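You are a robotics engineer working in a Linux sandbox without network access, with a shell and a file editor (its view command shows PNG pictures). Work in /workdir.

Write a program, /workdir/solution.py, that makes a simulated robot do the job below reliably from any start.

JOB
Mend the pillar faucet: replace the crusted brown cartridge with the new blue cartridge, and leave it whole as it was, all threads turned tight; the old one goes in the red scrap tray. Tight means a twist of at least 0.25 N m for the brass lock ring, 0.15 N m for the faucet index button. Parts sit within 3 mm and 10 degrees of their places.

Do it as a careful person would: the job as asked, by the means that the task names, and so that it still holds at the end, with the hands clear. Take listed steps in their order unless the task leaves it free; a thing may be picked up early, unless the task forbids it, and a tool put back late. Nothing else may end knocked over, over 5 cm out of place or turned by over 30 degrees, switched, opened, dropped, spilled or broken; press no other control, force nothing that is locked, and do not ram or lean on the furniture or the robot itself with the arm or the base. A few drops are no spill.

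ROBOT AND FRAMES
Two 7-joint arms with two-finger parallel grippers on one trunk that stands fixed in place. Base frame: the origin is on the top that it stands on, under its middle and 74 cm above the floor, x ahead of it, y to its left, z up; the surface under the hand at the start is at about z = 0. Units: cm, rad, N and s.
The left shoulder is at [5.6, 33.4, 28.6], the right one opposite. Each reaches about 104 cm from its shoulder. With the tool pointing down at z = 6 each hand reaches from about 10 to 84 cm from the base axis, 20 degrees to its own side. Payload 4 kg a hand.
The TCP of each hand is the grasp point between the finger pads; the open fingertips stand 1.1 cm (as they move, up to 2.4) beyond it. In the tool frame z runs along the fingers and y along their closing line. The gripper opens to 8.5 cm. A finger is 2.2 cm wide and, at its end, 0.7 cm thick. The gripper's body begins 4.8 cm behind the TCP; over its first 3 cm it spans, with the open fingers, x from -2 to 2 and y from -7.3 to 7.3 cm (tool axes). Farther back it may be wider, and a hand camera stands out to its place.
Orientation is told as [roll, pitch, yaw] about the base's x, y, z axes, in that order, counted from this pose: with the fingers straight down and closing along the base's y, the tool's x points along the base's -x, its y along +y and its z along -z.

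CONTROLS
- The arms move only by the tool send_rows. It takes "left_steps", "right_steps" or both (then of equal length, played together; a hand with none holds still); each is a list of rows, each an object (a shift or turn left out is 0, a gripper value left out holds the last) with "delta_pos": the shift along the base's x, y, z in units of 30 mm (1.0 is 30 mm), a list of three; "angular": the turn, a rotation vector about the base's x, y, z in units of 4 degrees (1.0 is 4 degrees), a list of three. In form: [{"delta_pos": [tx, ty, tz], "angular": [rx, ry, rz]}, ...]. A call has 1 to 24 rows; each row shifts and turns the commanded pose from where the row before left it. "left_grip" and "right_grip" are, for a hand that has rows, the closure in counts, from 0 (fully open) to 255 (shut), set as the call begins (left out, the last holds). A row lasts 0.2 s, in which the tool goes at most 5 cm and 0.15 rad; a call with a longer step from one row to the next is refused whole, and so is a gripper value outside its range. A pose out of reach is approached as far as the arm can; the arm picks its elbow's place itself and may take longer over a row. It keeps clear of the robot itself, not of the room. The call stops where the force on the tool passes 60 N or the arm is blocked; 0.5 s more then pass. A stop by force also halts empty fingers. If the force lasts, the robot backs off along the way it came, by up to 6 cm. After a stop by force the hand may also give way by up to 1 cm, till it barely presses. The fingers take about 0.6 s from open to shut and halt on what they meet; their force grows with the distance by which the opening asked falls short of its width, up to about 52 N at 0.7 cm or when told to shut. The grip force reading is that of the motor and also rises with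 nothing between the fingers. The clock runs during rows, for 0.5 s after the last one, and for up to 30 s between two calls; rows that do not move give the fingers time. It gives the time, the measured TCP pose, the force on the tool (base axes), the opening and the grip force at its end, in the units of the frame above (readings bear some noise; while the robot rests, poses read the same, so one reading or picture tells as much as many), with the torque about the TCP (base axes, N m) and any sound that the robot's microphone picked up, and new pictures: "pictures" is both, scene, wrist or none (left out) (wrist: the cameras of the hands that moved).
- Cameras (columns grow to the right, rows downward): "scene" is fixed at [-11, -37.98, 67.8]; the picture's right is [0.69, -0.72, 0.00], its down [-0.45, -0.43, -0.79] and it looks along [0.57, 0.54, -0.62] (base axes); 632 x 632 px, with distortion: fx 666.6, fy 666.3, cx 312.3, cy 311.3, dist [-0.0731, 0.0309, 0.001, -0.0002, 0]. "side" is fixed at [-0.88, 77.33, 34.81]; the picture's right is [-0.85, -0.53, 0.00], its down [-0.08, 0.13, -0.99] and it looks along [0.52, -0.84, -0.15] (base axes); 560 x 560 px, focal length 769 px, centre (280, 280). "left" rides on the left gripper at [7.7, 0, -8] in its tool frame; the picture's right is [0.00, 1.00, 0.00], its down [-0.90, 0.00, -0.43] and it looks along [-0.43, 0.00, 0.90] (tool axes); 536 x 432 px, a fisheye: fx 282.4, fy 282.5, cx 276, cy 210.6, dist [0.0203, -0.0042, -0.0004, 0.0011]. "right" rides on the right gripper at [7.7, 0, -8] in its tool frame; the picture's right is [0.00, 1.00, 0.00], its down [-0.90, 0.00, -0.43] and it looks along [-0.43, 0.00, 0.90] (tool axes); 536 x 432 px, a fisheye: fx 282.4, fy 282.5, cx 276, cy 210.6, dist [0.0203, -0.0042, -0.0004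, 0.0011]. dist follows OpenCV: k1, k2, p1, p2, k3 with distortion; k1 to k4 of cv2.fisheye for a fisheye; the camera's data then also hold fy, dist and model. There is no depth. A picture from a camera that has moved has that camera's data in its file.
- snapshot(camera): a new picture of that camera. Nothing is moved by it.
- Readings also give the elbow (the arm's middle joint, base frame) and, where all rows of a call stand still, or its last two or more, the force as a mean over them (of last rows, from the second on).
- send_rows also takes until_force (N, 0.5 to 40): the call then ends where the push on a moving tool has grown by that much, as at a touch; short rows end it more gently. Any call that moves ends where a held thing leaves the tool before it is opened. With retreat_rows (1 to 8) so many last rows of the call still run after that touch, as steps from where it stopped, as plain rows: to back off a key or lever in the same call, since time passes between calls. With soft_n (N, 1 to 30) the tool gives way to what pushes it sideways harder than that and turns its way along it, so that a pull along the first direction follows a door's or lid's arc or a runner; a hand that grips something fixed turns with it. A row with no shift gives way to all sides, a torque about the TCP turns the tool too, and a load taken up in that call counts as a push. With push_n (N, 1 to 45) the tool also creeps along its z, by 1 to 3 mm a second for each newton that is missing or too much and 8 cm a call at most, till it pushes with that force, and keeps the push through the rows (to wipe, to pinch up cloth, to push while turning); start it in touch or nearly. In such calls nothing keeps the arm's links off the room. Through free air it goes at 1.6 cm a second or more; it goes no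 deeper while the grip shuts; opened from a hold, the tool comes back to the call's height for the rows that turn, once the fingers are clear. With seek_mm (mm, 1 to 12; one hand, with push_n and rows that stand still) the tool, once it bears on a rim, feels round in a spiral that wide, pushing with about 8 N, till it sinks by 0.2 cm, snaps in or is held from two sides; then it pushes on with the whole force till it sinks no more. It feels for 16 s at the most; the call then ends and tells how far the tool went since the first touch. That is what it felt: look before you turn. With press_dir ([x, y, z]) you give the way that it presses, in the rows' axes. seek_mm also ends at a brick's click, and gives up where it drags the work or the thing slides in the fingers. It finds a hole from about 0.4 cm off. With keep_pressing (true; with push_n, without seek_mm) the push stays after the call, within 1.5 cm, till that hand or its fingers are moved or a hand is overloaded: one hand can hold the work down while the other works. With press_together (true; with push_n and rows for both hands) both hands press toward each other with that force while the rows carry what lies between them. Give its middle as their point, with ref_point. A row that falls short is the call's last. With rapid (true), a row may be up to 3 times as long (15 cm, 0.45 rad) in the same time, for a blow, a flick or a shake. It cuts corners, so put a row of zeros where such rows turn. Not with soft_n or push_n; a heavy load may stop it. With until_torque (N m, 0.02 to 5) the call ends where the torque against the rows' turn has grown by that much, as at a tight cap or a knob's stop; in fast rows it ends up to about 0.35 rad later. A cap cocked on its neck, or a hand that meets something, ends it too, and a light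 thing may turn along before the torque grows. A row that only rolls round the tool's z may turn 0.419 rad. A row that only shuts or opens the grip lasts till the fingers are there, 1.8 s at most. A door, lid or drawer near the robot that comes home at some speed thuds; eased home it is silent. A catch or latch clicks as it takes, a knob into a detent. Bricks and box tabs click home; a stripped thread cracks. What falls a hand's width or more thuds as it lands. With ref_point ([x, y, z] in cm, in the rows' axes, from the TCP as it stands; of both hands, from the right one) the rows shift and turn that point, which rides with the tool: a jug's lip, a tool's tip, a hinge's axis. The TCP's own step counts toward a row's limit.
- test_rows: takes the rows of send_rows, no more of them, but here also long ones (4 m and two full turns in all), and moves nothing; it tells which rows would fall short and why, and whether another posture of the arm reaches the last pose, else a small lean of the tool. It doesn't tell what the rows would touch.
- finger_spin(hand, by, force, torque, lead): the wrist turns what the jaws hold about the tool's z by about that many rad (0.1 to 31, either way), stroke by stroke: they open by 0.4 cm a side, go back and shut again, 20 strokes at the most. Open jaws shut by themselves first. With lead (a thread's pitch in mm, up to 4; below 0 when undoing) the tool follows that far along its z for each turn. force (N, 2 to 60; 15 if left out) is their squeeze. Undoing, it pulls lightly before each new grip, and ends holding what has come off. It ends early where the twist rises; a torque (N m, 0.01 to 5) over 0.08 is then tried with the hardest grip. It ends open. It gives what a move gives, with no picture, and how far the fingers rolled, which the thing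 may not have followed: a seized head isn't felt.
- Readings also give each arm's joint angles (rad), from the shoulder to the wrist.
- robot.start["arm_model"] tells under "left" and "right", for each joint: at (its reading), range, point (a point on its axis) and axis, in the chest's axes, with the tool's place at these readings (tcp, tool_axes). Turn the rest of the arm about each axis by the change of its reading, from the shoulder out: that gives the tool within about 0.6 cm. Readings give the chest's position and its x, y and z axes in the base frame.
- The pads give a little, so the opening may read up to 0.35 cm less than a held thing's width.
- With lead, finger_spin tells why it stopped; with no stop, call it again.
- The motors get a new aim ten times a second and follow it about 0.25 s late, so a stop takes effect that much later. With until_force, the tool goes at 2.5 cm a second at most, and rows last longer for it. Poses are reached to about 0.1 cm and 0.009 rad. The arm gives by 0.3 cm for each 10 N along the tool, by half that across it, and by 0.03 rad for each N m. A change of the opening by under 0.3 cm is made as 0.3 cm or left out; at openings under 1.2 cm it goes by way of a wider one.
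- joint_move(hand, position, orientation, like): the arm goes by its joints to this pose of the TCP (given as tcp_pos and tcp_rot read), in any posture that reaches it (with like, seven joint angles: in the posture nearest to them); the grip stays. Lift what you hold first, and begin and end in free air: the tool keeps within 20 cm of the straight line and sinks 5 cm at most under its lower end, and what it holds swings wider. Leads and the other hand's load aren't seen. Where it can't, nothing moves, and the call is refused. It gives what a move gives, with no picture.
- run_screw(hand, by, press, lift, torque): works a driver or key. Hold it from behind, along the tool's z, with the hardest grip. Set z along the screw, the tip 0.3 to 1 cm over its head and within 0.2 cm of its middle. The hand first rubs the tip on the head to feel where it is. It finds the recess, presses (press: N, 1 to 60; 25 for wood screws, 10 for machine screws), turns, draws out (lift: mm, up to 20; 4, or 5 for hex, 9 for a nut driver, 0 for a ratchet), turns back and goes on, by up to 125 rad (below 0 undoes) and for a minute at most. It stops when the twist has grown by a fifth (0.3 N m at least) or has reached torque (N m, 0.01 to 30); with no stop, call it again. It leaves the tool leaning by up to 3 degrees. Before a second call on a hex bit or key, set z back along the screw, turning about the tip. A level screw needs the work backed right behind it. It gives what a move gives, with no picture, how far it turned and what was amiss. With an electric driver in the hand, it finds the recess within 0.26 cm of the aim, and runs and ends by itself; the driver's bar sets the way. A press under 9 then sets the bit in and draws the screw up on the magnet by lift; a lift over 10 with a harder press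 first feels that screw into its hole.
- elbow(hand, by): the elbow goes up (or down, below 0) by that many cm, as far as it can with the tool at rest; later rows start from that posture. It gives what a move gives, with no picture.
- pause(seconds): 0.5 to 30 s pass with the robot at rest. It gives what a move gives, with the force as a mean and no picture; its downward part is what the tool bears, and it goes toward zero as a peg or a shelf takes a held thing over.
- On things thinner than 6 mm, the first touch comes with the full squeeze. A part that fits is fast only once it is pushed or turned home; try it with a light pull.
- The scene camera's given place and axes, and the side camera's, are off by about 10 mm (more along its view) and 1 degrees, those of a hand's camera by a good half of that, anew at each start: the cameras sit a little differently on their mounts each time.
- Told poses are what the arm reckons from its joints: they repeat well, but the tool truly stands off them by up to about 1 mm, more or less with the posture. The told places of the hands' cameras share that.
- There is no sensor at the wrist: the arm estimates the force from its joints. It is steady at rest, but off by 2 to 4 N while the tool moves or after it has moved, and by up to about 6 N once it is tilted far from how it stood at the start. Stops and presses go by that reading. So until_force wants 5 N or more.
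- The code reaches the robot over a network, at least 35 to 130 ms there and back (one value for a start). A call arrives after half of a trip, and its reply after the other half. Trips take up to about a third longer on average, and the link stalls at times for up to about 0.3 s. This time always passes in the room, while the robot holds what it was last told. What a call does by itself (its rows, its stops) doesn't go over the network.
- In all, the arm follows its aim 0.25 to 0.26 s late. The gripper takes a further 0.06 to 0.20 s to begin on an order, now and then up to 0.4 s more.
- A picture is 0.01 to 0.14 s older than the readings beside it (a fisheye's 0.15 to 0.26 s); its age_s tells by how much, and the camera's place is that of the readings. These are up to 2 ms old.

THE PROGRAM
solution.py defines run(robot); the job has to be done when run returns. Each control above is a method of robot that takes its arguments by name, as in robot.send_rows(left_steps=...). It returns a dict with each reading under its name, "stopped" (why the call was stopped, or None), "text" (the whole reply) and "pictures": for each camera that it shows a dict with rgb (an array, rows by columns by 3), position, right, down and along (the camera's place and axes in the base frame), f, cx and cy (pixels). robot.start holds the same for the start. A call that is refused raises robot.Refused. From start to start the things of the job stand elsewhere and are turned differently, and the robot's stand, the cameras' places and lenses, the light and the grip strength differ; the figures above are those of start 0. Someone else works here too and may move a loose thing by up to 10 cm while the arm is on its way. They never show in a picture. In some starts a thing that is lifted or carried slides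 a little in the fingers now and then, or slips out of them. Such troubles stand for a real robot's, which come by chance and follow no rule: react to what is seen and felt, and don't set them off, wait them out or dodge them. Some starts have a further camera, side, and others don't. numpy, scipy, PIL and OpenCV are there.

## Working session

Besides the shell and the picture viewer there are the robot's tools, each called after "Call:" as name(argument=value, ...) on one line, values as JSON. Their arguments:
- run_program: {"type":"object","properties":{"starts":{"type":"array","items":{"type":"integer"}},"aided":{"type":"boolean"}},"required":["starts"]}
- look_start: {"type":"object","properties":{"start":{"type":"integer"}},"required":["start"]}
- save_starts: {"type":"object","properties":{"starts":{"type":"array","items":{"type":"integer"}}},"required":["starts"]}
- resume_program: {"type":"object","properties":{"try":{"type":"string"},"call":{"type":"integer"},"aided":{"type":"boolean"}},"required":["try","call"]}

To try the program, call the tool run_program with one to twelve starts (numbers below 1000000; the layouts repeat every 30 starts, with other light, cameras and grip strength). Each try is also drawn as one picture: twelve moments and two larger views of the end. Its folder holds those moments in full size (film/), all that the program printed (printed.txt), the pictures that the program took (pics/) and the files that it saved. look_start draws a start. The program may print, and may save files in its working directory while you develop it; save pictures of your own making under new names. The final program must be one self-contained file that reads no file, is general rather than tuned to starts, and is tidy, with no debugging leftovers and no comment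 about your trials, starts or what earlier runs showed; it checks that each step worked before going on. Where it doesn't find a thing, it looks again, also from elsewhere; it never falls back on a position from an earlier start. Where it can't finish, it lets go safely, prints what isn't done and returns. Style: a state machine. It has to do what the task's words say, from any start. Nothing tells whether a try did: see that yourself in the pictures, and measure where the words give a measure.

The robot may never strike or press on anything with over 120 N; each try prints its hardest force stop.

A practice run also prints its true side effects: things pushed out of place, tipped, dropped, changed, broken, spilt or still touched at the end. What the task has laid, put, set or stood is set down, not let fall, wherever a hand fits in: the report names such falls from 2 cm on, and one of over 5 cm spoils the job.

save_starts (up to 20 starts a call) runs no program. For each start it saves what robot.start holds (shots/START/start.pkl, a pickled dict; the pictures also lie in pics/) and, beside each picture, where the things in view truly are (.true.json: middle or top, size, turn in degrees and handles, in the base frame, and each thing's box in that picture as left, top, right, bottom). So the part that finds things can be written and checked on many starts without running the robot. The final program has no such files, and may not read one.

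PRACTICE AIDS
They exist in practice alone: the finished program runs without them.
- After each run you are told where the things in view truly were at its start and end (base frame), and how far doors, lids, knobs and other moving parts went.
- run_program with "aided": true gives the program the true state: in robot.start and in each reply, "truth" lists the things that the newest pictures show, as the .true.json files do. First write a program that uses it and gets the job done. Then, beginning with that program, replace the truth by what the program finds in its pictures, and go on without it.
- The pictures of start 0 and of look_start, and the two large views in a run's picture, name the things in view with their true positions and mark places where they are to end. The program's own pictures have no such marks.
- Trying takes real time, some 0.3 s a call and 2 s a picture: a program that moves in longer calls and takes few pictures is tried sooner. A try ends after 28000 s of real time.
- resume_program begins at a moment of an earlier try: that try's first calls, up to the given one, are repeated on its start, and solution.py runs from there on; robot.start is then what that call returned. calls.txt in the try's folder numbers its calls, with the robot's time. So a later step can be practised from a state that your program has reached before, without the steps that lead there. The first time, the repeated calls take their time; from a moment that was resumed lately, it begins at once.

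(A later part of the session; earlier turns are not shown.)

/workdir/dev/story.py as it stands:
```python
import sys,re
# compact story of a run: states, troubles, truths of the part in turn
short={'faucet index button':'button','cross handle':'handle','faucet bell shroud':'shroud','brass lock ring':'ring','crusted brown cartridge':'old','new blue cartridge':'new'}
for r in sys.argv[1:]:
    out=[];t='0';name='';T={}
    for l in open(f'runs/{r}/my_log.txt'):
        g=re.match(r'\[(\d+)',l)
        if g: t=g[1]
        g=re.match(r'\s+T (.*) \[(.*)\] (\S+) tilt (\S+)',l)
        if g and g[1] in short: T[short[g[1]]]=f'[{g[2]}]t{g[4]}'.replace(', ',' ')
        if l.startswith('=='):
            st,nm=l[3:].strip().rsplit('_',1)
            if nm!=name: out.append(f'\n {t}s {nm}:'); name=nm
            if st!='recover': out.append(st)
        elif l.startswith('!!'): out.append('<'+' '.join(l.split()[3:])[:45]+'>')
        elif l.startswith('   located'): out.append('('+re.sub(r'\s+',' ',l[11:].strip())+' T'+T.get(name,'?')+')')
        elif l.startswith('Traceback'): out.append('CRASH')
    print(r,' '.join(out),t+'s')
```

```bash
cd /workdir && sed -n 360,680p src/e_job.py
```

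```text
            pose = self.study_cartridge(pose, hover)
            if pose is None:
                return self.fetch(bench.loose[name])
        angles = [angle for angle in GRIP_ANGLES.get(name, ALL_YAWS)
                  if within_range(bench.faucet.xy, [bench.faucet.yaw + angle])]
        yaw = bench.best_yaw(pose.xy, floor + part.hold, pose.yaw + np.array(angles), part.opening, name)
        if bench.clearance(pose.xy, floor + part.hold, yaw, part.opening, name) < 0.1 and not self.came_from(State.PUT_AWAY):
            return self.fetch(pose)
        self.travel(at(pose.xy, hover), yaw, opening=part.opening)
        view = self.eye.look()
        seen = self.confirm(view, pose)
        if name == 'button':
            planned = pose.yaw
            pose = seen = bench.loose[name] = Pose(seen.xy, button_yaw(view, seen, floor, self.lettering))
            if abs(wrap(pose.yaw - planned)) > 0.3 and not self.came_from(State.PICK):
                return State.PICK   # it has been turned, so the grip is planned anew
        self.held_yaw, self.held_offset = yaw - pose.yaw, part.hold * UP
        self.close_in(at((pose if name == 'new' else seen).xy, floor + part.hold), seen.yaw + self.held_yaw)
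        self.take(part)
        return State.PUT_AWAY if self.to_take_off else State.PLACE

    def look_down_on(self, xy):
        lean = lean_to_reach(xy)
        yaw = free_yaw(xy) if np.any(lean) else self.bench.best_yaw(xy, TRAVEL_HEIGHT, ALL_YAWS, 8.5)
        self.travel(at(xy, TRAVEL_HEIGHT), yaw, lean, self.part.opening)
        return self.eye.look()

    def study_cartridge(self, pose, hover):
        """The new cartridge's place and turn, from the sides that there is room on; None if they don't tell."""
        options = self.bench.open_yaws(pose.xy, hover, self.part.opening, 'new')
        if len(options) < 5:
            return None
        views, places = zip(*((view, self.confirm(view, pose).xy) for view in self.views_around(pose.xy, hover, options)))
        pose = self.bench.loose['new'] = Pose(cross_bearings(views, places))
        yaw = cartridge_yaw(views, pose.xy, self.bench.floor(pose.xy))
        return None if yaw is None else Pose(pose.xy, yaw)

    def fetch(self, pose):
        """Takes a part from a far or narrow place, to stand it in a better one."""
        grip, floor = self.round_grip, self.bench.floor(pose.xy)
        yaw, lean = free_yaw(pose.xy), lean_to_reach(pose.xy)
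        if not np.any(lean):
            yaw, lean = self.bench.best_lean(pose.xy, floor + grip.hold, grip.opening, self.name)
        tips = (grip.hold - TCP_TO_TIPS + FINGER_HALF_WIDTH * np.linalg.norm(lean)) * UP
        self.held_yaw, self.held_offset = yaw - pose.yaw, tips - TCP_TO_TIPS * tool_axes(yaw, lean)[:, 2]
        self.travel(at(pose.xy + self.held_offset[:2], floor + grip.height + 4.0), yaw, lean, grip.opening)
        self.close_in(at(self.confirm(self.eye.look(), pose).xy, floor) + self.held_offset)
        self.take(grip, tolerance=2.2 if self.name == 'handle' else 0.3)
        return State.PUT_AWAY

    def take(self, grip, tolerance=0.3):
        self.arm.seize(grip, tolerance)
        del self.bench.loose[self.name]
        self.arm.rise(3.0, step=1.0)

    def place(self):
        arm, name, part = self.arm, self.name, self.part
        xy, yaw = self.over_faucet(self.held_yaw + (TIGHTENING_TURN if part.pitch else 0.0))
        over = at(xy, (NECK_TOP if name == 'new' else STUD_TOP) + part.hold + 0.8)
        if not arm.move(over, yaw, step=2.0):
            raise Trouble('the way down is blocked')
        arm.settle(over)
        rests = part.seat + part.hold + {'new': 2.3, 'shroud': 0.15}.get(name, THREAD_TURNS * part.pitch)
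        slack = 0.25 if name == 'button' else 0.7
        self.loosened.add(name)
        arm.touch_down(rests - 0.6, force=10.0 if name == 'shroud' else 7.0)
        if part.pitch and arm.pos[2] > rests + 0.15:    # a rub on the way may have passed for the touch
            arm.touch_down(rests - 0.6, force=7.0)
        LOG('   rests', name, round(arm.pos[2] - rests, 2))  # DEV
        if arm.pos[2] > rests + slack:
            self.eye.look()  # DEV
            arm.play([STILL] * 3, push_n=12, seek_mm=4)
            arm.aim_at_measured()
        if arm.pos[2] > rests + (slack if name == 'new' else MOST_SLIDE):
            raise Trouble(f'the {part.label} does not go on')
        if arm.pos[2] > rests + slack:      # it is on, but has slid down in the fingers
            arm.set_fingers(part.opening)
            arm.aim_at_measured()
            arm.settle(at(xy, rests))
        elif name == 'new':
            arm.touch_down(part.seat + part.hold - 0.6, force=36.0)
            arm.move(at(arm.aim, arm.pos[2]))
            if arm.pos[2] > part.seat + part.hold + 1.2:
                raise Trouble('the new cartridge does not go in')
        return State.FASTEN

    def fasten(self):
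        arm, name, part = self.arm, self.name, self.part
        if part.pitch:
            self.screw_on()
        arm.set_fingers(part.opening)
        proud = self.feel_top()
        if proud > {'new': -0.4, 'shroud': -0.4, 'handle': 0.15}.get(name, math.inf):
            self.press()
            proud = self.feel_top()
        arm.move(at(arm.aim, TRAVEL_HEIGHT), step=2.0)
        self.eye.look()  # DEV
        if not -0.4 < proud < (0.4 if name == 'new' else 0.27):
            raise Trouble(f'the {part.label} is not seated')
        return self.next_part()

    def feel_top(self):
        """Touches the part's upper face with the fingertips and tells how far it stands over its place."""
        arm, part = self.arm, self.part
        home = part.seat + part.face + TCP_TO_TIPS
        arm.move(at(arm.aim, max(arm.aim[2], home + 1.5)), step=2.0)
        if abs(arm.width - part.straddle) > 0.3:
            arm.set_fingers(part.straddle)
        arm.touch_down(home - 0.7, step=0.12)
        LOG('   proud', self.name, round(arm.pos[2] - home, 2))  # DEV
        return arm.pos[2] - home

    def press(self):
        """Presses harder and harder with the fingertips, until the part snaps in or takes a firm push."""
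        arm = self.arm
        arm.sounds = ''
        for _ in range(14):
            if not arm.rise(-0.3, rest=2) or 'snap' in arm.sounds or arm.push > 46.0:
                return

    def screw_on(self):
        """Runs the part down its thread with a light grip, then tightens it with a hard one."""
        arm, part = self.arm, self.part
        middle, left = free_yaw(arm.aim), 2 * math.pi * THREAD_TURNS
        self.loosened.discard(self.name)
        while left > 1.0:
            arm.set_fingers(part.width - 0.35)
            start = arm.yaw
            by = np.clip(start - (middle - STROKE), 0.0, left - 0.9)
            if not arm.move(arm.aim - part.pitch * by / (2 * math.pi) * UP, start - by) and start - arm.yaw < 0.2:
                raise Trouble(f'the {part.label} does not turn')
            left -= start - arm.yaw
            arm.set_fingers(part.width + 1.1)
            height = part.seat + part.hold + part.pitch * left / (2 * math.pi)
            if abs(arm.aim[2] - height) > 0.15:
                arm.move(at(arm.aim, height))
            arm.move(yaw=middle + (STROKE if left > 1.0 else 1.0))
        for _ in range(8):
            if self.tighten(middle - 1.0) > 0.8 * part.twist:
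                return
            arm.move(yaw=middle + 1.0)
        raise Trouble(f'the {part.label} does not get tight')

    def tighten(self, last_yaw):
        """One hard stroke. Tells the twist at its end: how far the torque falls as the fingers open."""
        arm, part = self.arm, self.part
        arm.seize(part)
        arm.rest()
        zero = arm.twist
        row = (-part.pitch * 0.07 / (2 * math.pi) * UP, -0.07 * UP)
        arm.play([row] * int((arm.yaw - last_yaw) / 0.07), until_torque=0.22)
        arm.aim_at_measured()
        arm.move(rest=2)
        for _ in range(8):
            if arm.twist - zero > part.twist + 0.04:
                break
            arm.move(yaw=arm.yaw - 0.04, rest=2)
        loaded = arm.twist
        arm.set_fingers(part.width + 1.1)
        arm.rest()
        LOG('   twist', self.name, round(loaded - arm.twist, 2))  # DEV
        return loaded - arm.twist

    # ------------------------------------------------------------------------ trouble

    def recover(self):
        arm, helper, bench = self.arm, self.helper, self.bench
        failed = next(state for state in reversed(self.history) if state is not State.RECOVER)
        if failed in (State.SURVEY, State.FINISH):
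            arm.withdraw()
            return failed
        if helper.holding:
            return State.STAND_UP
        self.eye.look()  # DEV
        if failed in (State.HAND_OVER, State.STAND_UP):
            bench.loose.setdefault(self.name, Pose((helper if failed is State.STAND_UP else arm).pos[:2]))
            helper.set_fingers(self.round_grip.opening)
            self.park_helper()
            arm.reach(MEETING, lean=UPRIGHT)
        lifted = failed not in (State.TAKE_OFF, State.FASTEN) or arm.aim[2] > TRAVEL_HEIGHT - 0.5
        carrying = arm.holding and lifted
        if not carrying:
            arm.set_fingers(max(self.part.opening, BY_BODY.opening if self.fallen else 0.0))
        self.park_helper()
        arm.move(at(arm.aim, max(arm.aim[2], TRAVEL_HEIGHT)), step=0.3 if carrying and failed is State.PLACE else 1.5)
        arm.aim_at_measured()
        return State.PUT_AWAY if carrying else State.TAKE_OFF if failed is State.FASTEN else State.LOCATE

    def locate(self):
        """Searches round the part's last place, then all over the bench. What is found nowhere is on the faucet."""
        arm, bench, name = self.arm, self.bench, self.name
        last = bench.loose.setdefault(name, Pose(arm.pos[:2]))
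        vantage = bench.vantage(last.xy)
        yaw = bench.best_yaw(vantage, TRAVEL_HEIGHT, ALL_YAWS, 8.5)
        self.travel(at(vantage, TRAVEL_HEIGHT), yaw, opening=self.part.opening)
        searches = chain([(self.eye.look(), last, 13.0)], ((view, Pose(view.place[:2]), 30.0) for view in self.lookouts()))
        examined = []
        for view, near, reach in searches:
            for guess in filter(None, (find_part(view, bench, look, near, reach, examined) for look in LOOKS[name])):
                vantage = bench.vantage(guess.xy)
                views = list(self.views_around(vantage, TRAVEL_HEIGHT, bench.open_yaws(vantage, TRAVEL_HEIGHT, 6.8)))
                for look in LOOKS[name]:
                    pose = agreed_pose(views, bench, look, guess)
                    if pose:
                        bench.loose[name], self.fallen = pose, look != name
                        LOG('   located', look, np.round(pose.xy, 2), round(math.degrees(pose.yaw)))  # DEV
                        return State.PICK_FALLEN if self.fallen else State.PICK
                examined.append(guess.xy)
        del bench.loose[name]
        self.fallen = False
        if self.to_take_off or self.part.pitch:
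            return State.TAKE_OFF
        self.approach_faucet()
        return State.FASTEN

    def pick_fallen(self):
        """A cartridge is taken across its body, a part that stands on its head by its rim."""
        bench, name = self.bench, self.name
        pose, grip, yaws = bench.loose[name], self.part, ALL_YAWS
        xy = pose.xy
        if name in CARTRIDGES:
            xy, grip, yaws = pose.place((BODY_MIDDLE - COLLAR_MIDDLE, 0.0)), BY_BODY, [pose.yaw, pose.yaw + math.pi]
        target = at(xy, bench.floor(xy) + grip.hold)
        yaw = bench.best_yaw(xy, target[2], yaws, grip.opening, name)
        narrow = bench.clearance(xy, target[2], yaw, grip.opening, name) < 0.0
        if name not in CARTRIDGES and (narrow or np.any(lean_to_reach(xy))):
            return self.fetch(pose)
        self.travel(at(xy, TRAVEL_HEIGHT), yaw, opening=grip.opening)
        self.confirm(self.eye.look(), pose, 0.8)
        self.held_yaw, self.held_offset = yaw - pose.yaw, grip.hold * UP
        try:
            self.close_in(target)
        except Barred:
            if name == 'old' and bench.floor(xy) == TRAY_FLOOR:
                return self.next_part()     # it lies against the tray's wall, but in the tray
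            if name in CARTRIDGES:
                self.roll_clear(xy)
            raise
        self.take(grip)
        return State.HAND_OVER

    def roll_clear(self, xy):
        """A finger that has come down on the block or the tray pushes the lying cartridge away from it."""
        arm = self.arm
        ways = [side * heading(arm.yaw + math.pi / 2) for side in (-1, 1)]
        way = max(ways, key=lambda way: min(gap for _, gap in self.bench.gaps(xy + 4.0 * way, self.name)))
        arm.move(at(arm.aim, arm.pos[2] + 0.25))
        arm.move(arm.aim + at(3.0 * way, 0.0), step=0.3, until_force=12.0)

    def hand_over(self):
        """The right hand turns the part's top to the left; the left fingers take it between the right ones."""
        arm, helper, part, grip = self.arm, self.helper, self.part, self.round_grip
        if self.name in CARTRIDGES:
            yaw, lean = within_range(MEETING, [math.pi / 2 + self.held_yaw])[0], UPRIGHT
            foot = MEETING - BODY_MIDDLE * LEFT - (BY_BODY.hold - BODY_RADIUS) * UP
        else:
            yaw, lean = -math.pi, POINTING_LEFT
            foot = MEETING + (part.hold - part.height) * LEFT
        arm.reach(at(arm.aim, TRAVEL_HEIGHT))
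        arm.reach(MEETING, yaw)
        arm.reach(MEETING, yaw, lean)
        arm.settle(MEETING)
        target = foot + grip.hold * LEFT
        helper.reach(target + 25.0 * LEFT, 1.5 * math.pi)
        helper.reach(target + 6.0 * LEFT, lean=-POINTING_LEFT, opening=grip.opening)
        helper.settle(target + 6.0 * LEFT)
        self.eye.look()  # DEV
        if not helper.move(target, step=0.5, rest=2, until_force=12.0):
            raise Trouble(f'the left fingers do not get round the {part.label}')
        helper.seize(grip)
        self.eye.look()  # DEV
        return State.STAND_UP

    def stand_up(self):
        arm, helper, bench, grip = self.arm, self.helper, self.bench, self.round_grip
        arm.set_fingers(max(grip.opening, BY_BODY.opening))
        arm.move(arm.aim - 8.0 * LEFT, step=2.0)
        arm.reach(MEETING - 45.0 * LEFT, lean=UPRIGHT)
        helper.reach(at(helper.aim, MEETING[2]), lean=UPRIGHT)
        xy = bench.free_spot(self.name, HELPER_YAWS, hand='left')
        self.held_offset = grip.hold * UP
        target = at(xy, bench.floor(xy)) + self.held_offset
        helper.reach(helper.aim, max(HELPER_YAWS, key=lambda yaw: bench.clearance(xy, target[2], yaw, grip.opening, self.name)))
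        helper.reach(at(xy, TRAVEL_HEIGHT + 4.0))
        self.set_down(helper, target, grip.opening)
        self.park_helper()
        arm.reach(MEETING, free_yaw(MEETING))
        return State.LOCATE

    # ------------------------------------------------------------------------ end

    def finish(self):
        self.travel(at(self.bench.faucet.xy, 30.0), -0.3, opening=8.5)
        self.eye.look()  # DEV

    def give_up(self):
        for arm in (self.helper, self.arm):
            try:
                if arm.holding:
                    arm.move(lean=UPRIGHT)
                    arm.touch_down(2.0, step=0.5)
                arm.set_fingers(min(arm.width + 1.5, 8.5))
                arm.withdraw()
            except Trouble as trouble:
                print(f'The {arm.hand} hand may not be clear: {trouble}.')
        self.eye.look()  # DEV
        undone = ([f'take off the {PARTS[name].label}' for name in self.to_take_off]
                  + [f'fit the {PARTS[name].label}' for name in self.to_fit])
        print(f'Stopped because {self.trouble}. Not done: {", ".join(undone) or "move the hand away"}.')


def run(robot):
    try:  # DEV
        Job(robot).run()  # DEV
    except Exception as e:  # DEV
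        LOG(traceback.format_exc()); print('CRASH', repr(e))  # DEV
    return  # DEV
    Job(robot).run()
```

```bash
cd /workdir && cat src/c_sight.py src/c_eye.py
```

```text
# ---------------------------------------------------------------------------- pictures

@dataclass
class Outline:
    """Edge points of a level shape, with unit steps from its strong to its weak side in the channel."""
    points: np.ndarray
    steps: np.ndarray
    channel: str = 'light'  # empty: any change of colour
    wall: float = 0.0   # depth of the wall under it, whose foot is the edge where it faces the camera

    def __add__(self, other):
        return Outline(np.vstack([self.points, other.points]), np.vstack([self.steps, other.steps]), self.channel)

    def __neg__(self):
        return Outline(self.points, -self.steps, self.channel)

    def at(self, pose, z, camera):
        """The points and steps in the base frame."""
        points, steps = pose.place(self.points), turned(self.steps, pose.yaw)
        facing = np.sum((camera[:2] - points) * steps, axis=1, keepdims=True) > 0
        return np.hstack([points, z - self.wall * facing]), np.hstack([steps, 0.0 * facing])


def circle(radius, count=48, **how):
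    steps = np.array([heading(2 * math.pi * k / count) for k in range(count)])
    return Outline(radius * steps, steps, **how)


def rectangle(half, corner, spacing, middle=(0.0, 0.0), **how):
    points, steps = [], []
    for side in range(4):
        out, along = heading(side * math.pi / 2), heading((side + 1) * math.pi / 2)
        length = half[(side + 1) % 2] - corner
        for place in np.linspace(-length, length, round(2 * length / spacing) + 1):
            points.append(middle + half[side % 2] * out + place * along)
            steps.append(out)
    return Outline(np.array(points), np.array(steps), **how)


def grid(middle, cells, cell):
    span = np.arange(-cells, cells + 1) * cell
    return middle + np.stack(np.meshgrid(span, span, indexing='ij'), axis=-1)


def sample(image, pixels):
    """The image's values at these (column, row) places; NaN beyond its border."""
    flat = np.asarray(pixels, np.float32).reshape(-1, pixels.shape[-2], 2)
    return cv2.remap(image, flat, None, cv2.INTER_LINEAR, borderValue=math.nan).reshape(pixels.shape[:-1])


class View:
    """A picture of the hand camera. mount is how the camera stands off its told place: shift and turn."""

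    def __init__(self, picture, mount, grey):
        self.mount = mount
        self.told_place = np.array(picture['position'], float)
        self.told_axes = Rotation.from_matrix([picture['right'], picture['down'], picture['along']]).as_matrix()
        self.focal = np.array([picture['f'], picture['fy']])
        self.centre = np.array([picture['cx'], picture['cy']])
        self.distortion = np.array(picture['dist'], float)
        self.planes = cv2.split(cv2.GaussianBlur(picture['rgb'].astype(np.float32), (0, 0), 0.6))
        self.balance(grey)

    def balance(self, grey):
        """Takes out the colour cast, given the red, green and blue in which a grey thing shows."""
        red, green, blue = (plane * float(grey.mean() / share) for plane, share in zip(self.planes, grey))
        light = (red + green + blue) / 3
        self.channels = {'light': light, 'pale': red, 'red': red - (green + blue) / 2, 'blue': blue - red,
                         'brass': red - np.minimum(blue, 1.3 * float(grey.mean())),    # glare whitens it
                         'olive': cv2.GaussianBlur(2 * green - red - blue, (0, 0), 0.8)}

    @property
    def place(self):
        return self.told_place + self.mount[:3] @ self.told_axes

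    @property
    def axes(self):
        return Rotation.from_rotvec(self.mount[3:]).as_matrix() @ self.told_axes

    def project(self, points):
        seen = (points - self.place) @ self.axes.T
        aside = np.linalg.norm(seen[..., :2], axis=-1, keepdims=True) + 1e-9
        angle = np.arctan2(aside, seen[..., 2:])
        bent = angle * np.polyval([*self.distortion[::-1], 1.0], angle ** 2)
        return self.centre + self.focal * seen[..., :2] * bent / aside

    def values(self, channel, places, z):
        """What the picture shows at these (x, y) places and heights."""
        x, y, z = np.broadcast_arrays(places[..., 0], places[..., 1], z)
        return sample(self.channels[channel], self.project(np.stack([x, y, z], axis=-1)))

    def tint(self, channel, places, z):
        """The strength of a colour, whatever the light."""
        return np.nan_to_num(self.values(channel, places, z) / (self.values('light', places, z) + 15))

    def search(self, outline, z, near, reach, yaws=(0.0,), cell=0.1, allowed=None):
        """The pose within reach of near at which the outline lies best on edges, and how well (0 to 1)."""
        size, cells = math.ceil(np.linalg.norm(outline.points, axis=1).max() / cell) + 1, math.ceil(reach / cell)
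        places = grid(near, cells, cell)
        valid = True if allowed is None else allowed(places)
        # Slopes are complex numbers; squared, they no longer tell which side of an edge is the strong one.
        channels, power = ((outline.channel,), 1) if outline.channel else (('light', 'red', 'blue'), 2)
        light, *plans = (cv2.GaussianBlur(self.values(channel, grid(near, cells + size, cell), z), (5, 5), 1.0)
                         for channel in ('light', *channels))
        gradients = (np.nan_to_num(np.gradient(plan) / (light + 15)) for plan in plans)
        slope = sum((along_x + 1j * along_y) ** power for along_x, along_y in gradients)
        slope /= np.abs(slope) + 0.03 ** power
        best = None, -1.0
        for yaw in yaws:
            kernel = np.zeros((2 * size + 1, 2 * size + 1), complex)
            np.add.at(kernel, tuple(np.rint(turned(outline.points, yaw) / cell + size).astype(int).T),
                      (-turned(outline.steps, yaw) @ (1, 1j)) ** power / len(outline.points))
            layers = [np.dstack([field.real, field.imag]).astype(np.float32) for field in (slope, kernel)]
            fit = valid * cv2.matchTemplate(*layers, cv2.TM_CCORR)
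            if fit.max() > best[1]:
                best = Pose(places.reshape(-1, 2)[np.argmax(fit)], yaw), float(fit.max())
        return best

    def trace(self, outline, pose, z, reach):
        """Edges within reach (pixels) of the outline: which points have one, where, and across which line."""
        points, steps = outline.at(pose, z, self.place)
        pixels = self.project(points)
        along = self.project(points + 0.01 * np.cross(UP, steps)) - pixels
        along /= np.linalg.norm(along, axis=1, keepdims=True)
        across = along[:, ::-1] * (1, -1)
        across *= np.sign(np.sum(across * (self.project(points + 0.01 * steps) - pixels), axis=1, keepdims=True))
        offsets = np.arange(-reach - 1, reach + 1.1, 0.25)
        lines = pixels[:, None] + offsets[:, None] * across[:, None]
        values = np.mean([sample(self.channels[outline.channel], lines + side * along[:, None]) for side in (-1, 0, 1)], axis=0)
        fall = np.nan_to_num(values[:, :-6] - values[:, 6:], nan=-1.0)
        rows, peak = np.arange(len(fall)), np.argmax(fall, axis=1)
        inner = np.clip(peak, 1, fall.shape[1] - 2)
        before, top, after = (fall[rows, inner + k] for k in (-1, 0, 1))
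        offset = offsets[inner + 3] + 0.125 * (before - after) / np.minimum(before - 2 * top + after, -1e-6)
        edges = pixels + np.clip(offset, -reach, reach)[:, None] * across
        found = (peak == inner) & (top > 0.09 * (sample(self.channels['light'], edges[None])[0] + 15))
        return found, edges[found], across[found]

    def misses(self, outline, pose, z, traced):
        """By how many pixels each traced edge lies beyond the outline."""
        found, edges, across = traced
        return np.sum((edges - self.project(outline.at(pose, z, self.place)[0][found])) * across, axis=1)

    def refine(self, outline, pose, z, turns):
        """The pose that puts the outline on the edges near it. What the edges leave open stays as it is."""
        state = start = np.array([*pose.xy, pose.yaw, 0.0])
        play, stiffness = np.array([1.0, 1.0, 0.5, 5.0]), np.array([0.5, 0.5, 0.1 if turns else 1e3, 0.3])
        for reach in (4.0, 2.0):
            traced = self.trace(outline, Pose(state[:2], state[2]), z, reach)
            if traced[0].sum() < 8:
                return pose

            def residuals(s):
                return np.append(self.misses(outline, Pose(s[:2], s[2]), z, traced) - s[3], stiffness * (s - start))
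            state = least_squares(residuals, state, bounds=(start - play, start + play),
                                  loss='cauchy', f_scale=0.15 * reach + 0.1).x
        return Pose(state[:2], state[2])


# ---------------------------------------------------------------------------- finding things

@dataclass(frozen=True)
class Mark:
    """The outline by which a thing is known."""
    outline: Outline
    height: float       # over the thing's foot
    least_fit: float
    cell: float = 0.1
    swing: float = 0.0  # turn to either side within which it shows all its looks

    def find(self, view, floor, near, reach, swing=math.pi, allowed=None, slack=0.0):
        """The thing's pose within reach and swing of the pose near, or None."""
        step = 1.5 * self.cell / np.linalg.norm(self.outline.points, axis=1).max()
        count = math.ceil(min(swing, self.swing) / step)
        z, yaws = floor + self.height, near.yaw + step * np.arange(-count, count + 1)
        pose, fit = view.search(self.outline, z, near.xy, reach, yaws, self.cell, allowed)
        self.note(view, pose, fit)  # DEV
        if fit < self.least_fit - slack:
            return None
        return view.refine(self.outline, pose, z, turns=count > 0) if self.outline.channel else pose

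    def note(self, view, pose, fit):  # DEV
        LOG('     find', [k for k, m in MARKS.items() if m is self][0], np.round(pose.xy, 2), round(pose.yaw, 2), f'fit {fit:.2f}', '' if fit >= self.least_fit else 'NO')  # DEV


def lying_cartridge():
    """The flanks and shoulders of a cartridge that lies along x, with its collar at the origin."""
    flanks = [(x, radius) for start, end, radius in ((-4.0, -0.9, 1.55), (-0.6, 0.6, 1.05), (0.9, 2.4, 0.52), (2.7, 3.5, 0.28))
              for x in np.arange(start, end + 0.01, 0.15)]
    shoulders = [(x, y) for x, ys in ((-4.35, (0.15, 0.45, 0.75, 1.05)), (-0.75, (1.2, 1.35)), (0.75, (0.65, 0.8))) for y in ys]
    points, steps = np.array(flanks + shoulders), np.array([(0.0, 1.0)] * len(flanks) + [(1.0, 0.0)] * len(shoulders))
    return Outline(points, steps, channel='') + Outline(points * (1, -1), steps)


MARKS = {
    'board': Mark(-rectangle((26.1, 13.1), 1.5, 0.7), BOARD_TOP, 0.4, cell=0.4, swing=0.6),
    'faucet': Mark(rectangle(BLOCK_HALF, 0.5, 0.3, (BLOCK_SHIFT, 0.0), wall=1.7), 1.85, 0.52, cell=0.2, swing=math.pi / 2),
    'tray': Mark(rectangle(TRAY_HALF, 1.2, 0.4, channel='red', wall=2.0), 2.4, 0.6, cell=0.3, swing=math.pi / 2),
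    'button': Mark(circle(1.1), 1.4, 0.66),
    'handle': Mark(circle(1.2, 24) + -rectangle((0.52, 0.52), 0.12, 0.13), 1.8, 0.57, swing=math.pi / 4),
    'shroud': Mark(-circle(1.12), 3.0, 0.7),
    'ring': Mark(circle(2.15, channel='brass') + -circle(1.12, 24), 1.8, 0.58),
    'new': Mark(circle(1.03, channel='brass'), 5.0, 0.45),
    'old': Mark(circle(1.03, channel='olive'), 5.0, 0.45),
    'fallen button': Mark(circle(1.3, 24, channel='') + circle(0.33, 32), 1.4, 0.64),
    'fallen shroud': Mark(circle(2.35, channel=''), 2.9, 0.6),
    'fallen ring': Mark(-circle(1.12, channel='brass'), 0.2, 0.68),
    'fallen old': Mark(lying_cartridge(), 1.8, 0.5, cell=0.15, swing=math.pi),
    'fallen new': Mark(lying_cartridge(), BODY_RADIUS, 0.55, cell=0.15, swing=math.pi),
}
# The looks that each part can have, the more telling one first.
LOOKS = {'button': ('fallen button', 'button'), 'handle': ('handle',), 'shroud': ('shroud', 'fallen shroud'),
         'ring': ('fallen ring', 'ring'), 'old': ('fallen old', 'old'), 'new': ('fallen new', 'new')}
COLOURS = {'new': ('blue', 0.45, 3.0), 'old': ('olive', 0.24, 1.8)}
BUTTON_SEAT = PARTS['button'].seat
LABEL_HEIGHT, LABEL_HALF_ANGLE, LABEL_TURN = 2.05, 0.6, math.pi / 2


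def find_whole_faucet(view, near):
    """The block looks the same from both ends; the button tells on which side the pillar stands."""
    block = MARKS['faucet'].find(view, BOARD_TOP, Pose(near, math.pi / 2), 22.0)
    if block is None:
        return None
    ends = [block, Pose(block.place((2 * BLOCK_SHIFT, 0.0)), block.yaw + math.pi)]
    return next((pose for pose in ends if MARKS['button'].find(view, BUTTON_SEAT, pose, 1.5)), None)


def find_part(view, bench, look, near, reach, not_at=(), slack=0.0):
    """A part that has this look within reach of the pose near, and not where something else is known to be."""
    name, mark, floor = look.split()[-1], MARKS[look], bench.floor(near.xy)
    level = floor + mark.height

    def allowed(places):
        free = bench.board.local(places)[..., 1] > -BOARD_HALF[1] - 6.0
        for other, pose in bench.loose.items():
            free &= (other == name) | (distance(places, pose.xy) > PARTS[other].radius + 0.5)
        for xy in not_at:
            free &= distance(places, xy) > 1.5
        for z in np.linspace(level, NECK_TOP, 5):
            pillar = view.place[:2] + (bench.faucet.xy - view.place[:2]) * (view.place[2] - level) / (view.place[2] - z)
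            free &= distance(places, pillar) > 3.0
        if name in COLOURS:
            channel, least, size = COLOURS[name]
            rim = round(size / 2 / mark.cell)
            around = grid(near.xy, len(places) // 2 + rim, mark.cell)
            coloured = view.tint(channel, around, min(level, floor + 2.5) if name == 'new' else level) > least
            free &= cv2.blur(coloured.astype(np.float32), (2 * rim + 1,) * 2)[rim:-rim, rim:-rim] > 0.05
        return free
    return mark.find(view, floor, near, reach, allowed=allowed, slack=slack)


def agreed_pose(views, bench, look, near):
    """The pose of a part with this look on which most of the views agree, or None."""
    name, mark = look.split()[-1], MARKS[look]
    for reach in (3.5, 2.0):
        sights = [(view, pose) for view in views if (pose := find_part(view, bench, look, near, reach))]
        if not sights:
            return None
        near = Pose(np.median([pose.xy for _, pose in sights], axis=0), sights[0][1].yaw)
    apart = 0.7 if look in ('fallen old', 'fallen new') else 0.3
    period = 2 * (mark.swing or math.pi)

    def agree(a, b):
        return distance(a.xy, b.xy) < apart and abs(wrap(a.yaw - b.yaw, period)) < 0.2
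    same = max(([(view, other) for view, other in sights if agree(pose, other)] for _, pose in sights), key=len)
    LOG('     agree', look, len(same), 'of', len(views), np.round([p.xy for _, p in sights], 2).tolist())  # DEV
    if len(same) <= max(len(views) / 2, 1):
        return None
    LOG('     height', look, round(height_error(same, bench.floor(near.xy) + mark.height), 2))  # DEV
    if name not in CARTRIDGES and abs(height_error(same, bench.floor(near.xy) + mark.height)) > 0.8:
        return None
    poses = [pose for _, pose in same]
    turn = np.mean([wrap(pose.yaw - poses[0].yaw, period) for pose in poses])
    return Pose(np.mean([pose.xy for pose in poses], axis=0), poses[0].yaw + turn)


def height_error(sights, level):
    """How far over the level the lines of sight to a mark meet. This tells a part's two ends apart."""
    places = np.array([pose.xy for _, pose in sights])
    slants = np.array([(pose.xy - view.place[:2]) / (view.place[2] - level) for view, pose in sights])
    slants -= slants.mean(axis=0)
    return np.sum(slants * places) / np.sum(slants ** 2)


def cross_bearings(views, places):
    """Where the lines of sight to the places meet. Along such a line a collar's foot may pass for its top."""
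    along = np.array([heading(bearing(place - view.place[:2])) for view, place in zip(views, places)])
    lines = np.vstack([turned(along, math.pi / 2), 0.15 * along])
    wanted = np.sum(lines * np.vstack([places, places]), axis=1)
    xy = np.linalg.lstsq(lines, wanted, rcond=None)[0]
    LOG('     cross', np.round(xy, 2), np.round(lines @ xy - wanted, 2))  # DEV
    if np.abs(lines @ xy - wanted).max() > 0.35:
        raise Trouble('the views of the new cartridge do not agree')
    return xy


def cartridge_yaw(views, xy, floor):
    """The new cartridge's yaw, from the white lettering on its side; None if that isn't seen."""
    angles = np.arange(72) * math.pi / 36
    rim = xy + BODY_RADIUS * np.array([heading(angle) for angle in angles])
    heights = floor + LABEL_HEIGHT + np.array([-0.7, -0.55, -0.15, 0.0, 0.15, 0.55, 0.7])[:, None]
    total, weights = np.zeros(72), np.full(72, 0.02)
    for view in views:
        pale = view.values('pale', rim[None], heights)
        streak = (pale[2:5].mean(axis=0) - np.maximum(pale[:2].mean(axis=0), pale[5:].mean(axis=0))) / (pale.mean(axis=0) + 15)
        weight = np.maximum(np.cos(angles - bearing(view.place[:2] - xy)) - 0.45, 0) * np.isfinite(streak)
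        total += weight * np.clip(np.nan_to_num(streak), 0, 0.2)
        weights += weight
    nearness = np.clip((LABEL_HALF_ANGLE + 0.15 - np.abs(wrap(angles[:, None] - angles))) / 0.3, 0, 1)
    lettering = nearness @ (total / weights) / nearness.sum(axis=1)
    LOG('     label', np.round(lettering[::3] * 100).astype(int))  # DEV
    return angles[np.argmax(lettering)] - LABEL_TURN if lettering.max() > 0.03 else None


def button_face(view, pose, floor, cells=14):
    """The button's lettering, freed of light and shade, in a plan that is turned with the pose."""
    places = pose.place(grid(np.zeros(2), cells, 0.05))
    plan = np.nan_to_num(view.values('pale', places, floor + PARTS['button'].height))
    return plan - cv2.GaussianBlur(plan, (0, 0), 3.0)


def button_yaw(view, pose, floor, lettering):
    """The yaw at which the button shows this lettering; that of the pose if the view doesn't tell."""
    yaws = np.arange(180) * math.pi / 90
    fits = [cv2.matchTemplate(button_face(view, Pose(pose.xy, yaw), floor, 16), lettering, cv2.TM_CCOEFF_NORMED).max()
            for yaw in yaws]
    LOG('     lettering', round(math.degrees(wrap(yaws[np.argmax(fits)] - pose.yaw))), f'fit {max(fits):.2f}')  # DEV
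    return yaws[np.argmax(fits)] if max(fits) > 0.7 else pose.yaw


class Eye:
    """The hand camera: how it sits on its mount, and how it shows grey."""

    def __init__(self, arm):
        self.arm, self.mount, self.grey = arm, np.zeros(6), np.ones(3)
        self.count, self.known = 0, {}  # DEV

    def look(self):
        self.arm.rest()
        reply = self.arm.robot.snapshot(camera=self.arm.hand)
        self.save(reply)  # DEV
        return View(reply['pictures'][self.arm.hand], self.mount, self.grey)

    def save(self, r):  # DEV
        d = dict(r['pictures']['right']); d.update(tcp=self.arm.pos, R=self.arm.axes, truth=r.get('truth'), w=self.arm.width, mount=self.mount.copy(), grey=self.grey.copy())  # DEV
        pickle.dump(d, open(f'my_{self.count:03d}_{self.tag}.pkl', 'wb')); LOG('   look', self.count); self.count += 1  # DEV
        for t in r.get('truth') or []:  # DEV
            if 'centre' in t and 'yaw' in t:  # DEV
                old = self.known.get(t['name'])  # DEV
                if old is None or np.abs(np.array(old['centre']) - t['centre']).max() > 0.15 or abs(old['yaw'] - t['yaw']) > 1.5 or abs(old['tilt'] - t['tilt']) > 1.5:  # DEV
                    LOG('     T', t['name'], t['centre'], t['yaw'], 'tilt', t['tilt']); self.known[t['name']] = t  # DEV

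    def calibrate(self, views, near):
        """Fits the mount and the faucet's pose to the block's and the button's edges in all views."""
        self.mount[:] = 0.0
        marks = [(MARKS['faucet'], BOARD_TOP), (MARKS['button'], BUTTON_SEAT)]
        state = np.array([*self.mount, *near.xy, near.yaw, 0.0, 0.0])

        def residuals(s):
            self.mount[:] = s[:6]
            misses = np.concatenate([view.misses(outline, Pose(s[6:8], s[8]), z, traced) - s[9 + index]
                                     for view, outline, z, index, traced in sights])
            return np.concatenate([np.sign(misses) * spread * np.sqrt(np.log1p((misses / spread) ** 2)),
                                   0.5 * s[:3], 500 * s[3:6], 2 * s[9:]])
        for reach, spread in ((5.0, 3.0), (3.0, 0.5), (2.0, 0.5)):
            sights = []
            for view in views:
                for index, (mark, floor) in enumerate(marks):
                    pose = Pose(state[6:8], state[8])
                    if spread > 1:
                        pose = mark.find(view, floor, near, 2.5, swing=0.06, slack=0.2)
                    if pose is None:
                        raise Trouble('the faucet is not seen from all sides')
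                    z = floor + mark.height
                    sights.append((view, mark.outline, z, index, view.trace(mark.outline, pose, z, reach)))
            state = least_squares(residuals, state, x_scale='jac').x
        share = np.sum(np.abs(residuals(state)) < 0.6) / sum(len(sight[1].points) for sight in sights)
        LOG('   calibrated', np.round(state, 3), f'share {share:.2f}')  # DEV
        if share < 0.55:
            raise Trouble('the views of the faucet do not agree')
        return Pose(state[6:8], state[8])

    def balance(self, views, board):
        """Measures the colour cast on the grey board, most of which is bare, and takes it out of the views."""
        points = np.array([at(board.place(spot), BOARD_TOP) for spot in product(range(-24, 25, 2), range(-11, 12, 2))])
        colours = [[sample(plane, view.project(points)) for plane in view.planes] for view in views]
        self.grey = np.nanmedian(colours, axis=(0, 2))
        LOG('   grey', self.grey)  # DEV
        for view in views:
            view.balance(self.grey)
```

```bash
cd /workdir && python3 dev/story.py 053_start138 | tail -70 | cut -c1-220; ls runs/053_start138; cat dev/fault2.py
```

```text
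053_start138 
 0s button: survey take_off put_away 
 124s handle: take_off put_away 
 157s shroud: take_off put_away 
 225s ring: take_off put_away 
 328s old: take_off put_away 
 401s new: pick <the part slipped out of the fingers> locate (new [26.55 31.29] 0 T[26.5 31.2 4.8]t0) pick place fasten 
 599s ring: pick place <test drop> locate (ring [36.82 2.36] 0 T[36.8 2.3 3.9]t0) pick put_away pick place fasten 
 862s shroud: pick place fasten 
 920s handle: pick place fasten 
 959s button: pick place <test drop> locate (fallen button [39.3 8.46] 0 T[39.2 8.4 1.5]t180) pick_fallen <the fingers do not get round the index button> locate (fallen button [39.28 8.52] 0 T[39.2 8.4 1.5]t180) pick_fal
calls.txt
film
film.png
my_000_survey_button.pkl
my_001_survey_button.pkl
my_002_survey_button.pkl
my_003_survey_button.pkl
my_004_survey_button.pkl
my_005_take_off_button.pkl
my_006_put_away_button.pkl
my_007_put_away_button.pkl
my_008_take_off_handle.pkl
my_009_put_away_handle.pkl
my_010_put_away_handle.pkl
my_011_take_off_shroud.pkl
my_012_take_off_shroud.pkl
my_013_put_away_shroud.pkl
my_014_put_away_shroud.pkl
my_015_take_off_ring.pkl
my_016_put_away_ring.pkl
my_017_put_away_ring.pkl
my_018_take_off_old.pkl
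my_019_take_off_old.pkl
my_020_put_away_old.pkl
my_021_put_away_old.pkl
my_022_pick_new.pkl
my_023_pick_new.pkl
my_024_pick_new.pkl
my_025_pick_new.pkl
my_026_pick_new.pkl
my_027_pick_new.pkl
my_028_pick_new.pkl
my_029_recover_new.pkl
my_030_locate_new.pkl
my_031_locate_new.pkl
my_032_locate_new.pkl
my_033_locate_new.pkl
my_034_locate_new.pkl
my_035_locate_new.pkl
my_036_pick_new.pkl
my_037_pick_new.pkl
my_038_pick_new.pkl
my_039_pick_new.pkl
my_040_pick_new.pkl
my_041_pick_new.pkl
my_042_pick_new.pkl
my_043_place_new.pkl
my_044_fasten_new.pkl
my_045_pick_ring.pkl
my_046_pick_ring.pkl
my_047_recover_ring.pkl
my_048_locate_ring.pkl
my_049_locate_ring.pkl
my_050_locate_ring.pkl
my_051_locate_ring.pkl
my_052_locate_ring.pkl
my_053_locate_ring.pkl
my_054_pick_ring.pkl
my_055_pick_ring.pkl
my_056_put_away_ring.pkl
my_057_put_away_ring.pkl
my_058_pick_ring.pkl
my_059_pick_ring.pkl
my_060_place_ring.pkl
my_061_fasten_ring.pkl
my_062_pick_shroud.pkl
my_063_pick_shroud.pkl
my_064_place_shroud.pkl
my_065_fasten_shroud.pkl
my_066_pick_handle.pkl
my_067_pick_handle.pkl
my_068_place_handle.pkl
my_069_fasten_handle.pkl
my_070_pick_button.pkl
my_071_pick_button.pkl
my_072_recover_button.pkl
my_073_locate_button.pkl
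my_074_locate_button.pkl
my_075_locate_button.pkl
my_076_locate_button.pkl
my_077_locate_button.pkl
my_078_locate_button.pkl
my_079_pick_fallen_button.pkl
my_080_recover_button.pkl
my_081_locate_button.pkl
my_082_locate_button.pkl
my_083_locate_button.pkl
my_084_locate_button.pkl
my_085_locate_button.pkl
my_086_locate_button.pkl
my_087_pick_fallen_button.pkl
my_088_recover_button.pkl
my_089_locate_button.pkl
my_090_locate_button.pkl
my_091_locate_button.pkl
my_092_locate_button.pkl
my_093_locate_button.pkl
my_094_locate_button.pkl
my_095_pick_fallen_button.pkl
my_096_recover_button.pkl
my_097_locate_button.pkl
my_098_locate_button.pkl
my_099_locate_button.pkl
my_100_locate_button.pkl
my_101_locate_button.pkl
my_102_pick_fallen_button.pkl
my_103_recover_button.pkl
my_104_locate_button.pkl
my_105_locate_button.pkl
my_106_locate_button.pkl
my_107_locate_button.pkl
my_108_locate_button.pkl
my_109_locate_button.pkl
my_110_pick_fallen_button.pkl
my_111_recover_button.pkl
my_112_locate_button.pkl
my_113_locate_button.pkl
my_114_locate_button.pkl
my_115_locate_button.pkl
my_116_locate_button.pkl
my_117_locate_button.pkl
my_118_recover_button.pkl
my_119_locate_button.pkl
my_120_locate_button.pkl
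my_121_locate_button.pkl
my_122_locate_button.pkl
my_123_locate_button.pkl
my_124_locate_button.pkl
my_125_pick_fallen_button.pkl
my_126_recover_button.pkl
my_127_locate_button.pkl
my_128_locate_button.pkl
my_129_locate_button.pkl
my_130_locate_button.pkl
my_131_locate_button.pkl
my_132_locate_button.pkl
my_133_give_up_button.pkl
my_log.txt
pics
printed.txt
solution.py


class FaultJob(Job):
    """Lets the button and one other part fall, for practice of the recovery."""

    def survey(self):
        state = Job.survey(self)
        self.rng = np.random.default_rng(int(abs(self.bench.faucet.xy[0] * 1e5)))
        others = [('away', n) for n in ('shroud', 'ring', 'old')] + [('place', n) for n in ('new', 'new', 'ring', 'shroud', 'handle')]
        self.drops = {(self.rng.choice(['away', 'place']), 'button'), others[self.rng.integers(len(others))]}
        print('drops', sorted(map(lambda d: (str(d[0]), d[1]), self.drops)))
        return state

    def let_fall(self, when, goal):
        if (when, self.name) not in self.drops or self.fallen or np.any(self.arm.lean):
            return
        self.drops = self.drops - {(when, self.name)}
        arm, rng = self.arm, self.rng
        arm.reach(at(arm.aim, TRAVEL_HEIGHT))
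        start = arm.aim; goal = at(goal(), TRAVEL_HEIGHT); L = distance(start, goal)
        f = rng.uniform(3.0, L) / L if when == 'away' else rng.uniform(0, max(L - 5, 0.1)) / L
        arm.move(start + f * (goal - start))
        LOG('DROP', self.name, round(f * L, 1), round(L, 1))
        arm.move(arm.aim + (goal - start) / L * min(3.0, (1 - f) * L + 1), opening=max(self.part.opening, arm.width + 1), rest=3)
        arm.rest()
        raise Dropped('test drop')

    def put_away(self):
        self.let_fall('away', lambda: self.bench.tray_spot() if self.name == 'old' else self.bench.free_spot(self.name, ALL_YAWS))
        return Job.put_away(self)

    def place(self):
        self.let_fall('place', lambda: self.bench.faucet.xy)
        return Job.place(self)


def run(robot):
    try:
        FaultJob(robot).run()
    except Exception as e:
        LOG(traceback.format_exc()); print('CRASH', repr(e))
```

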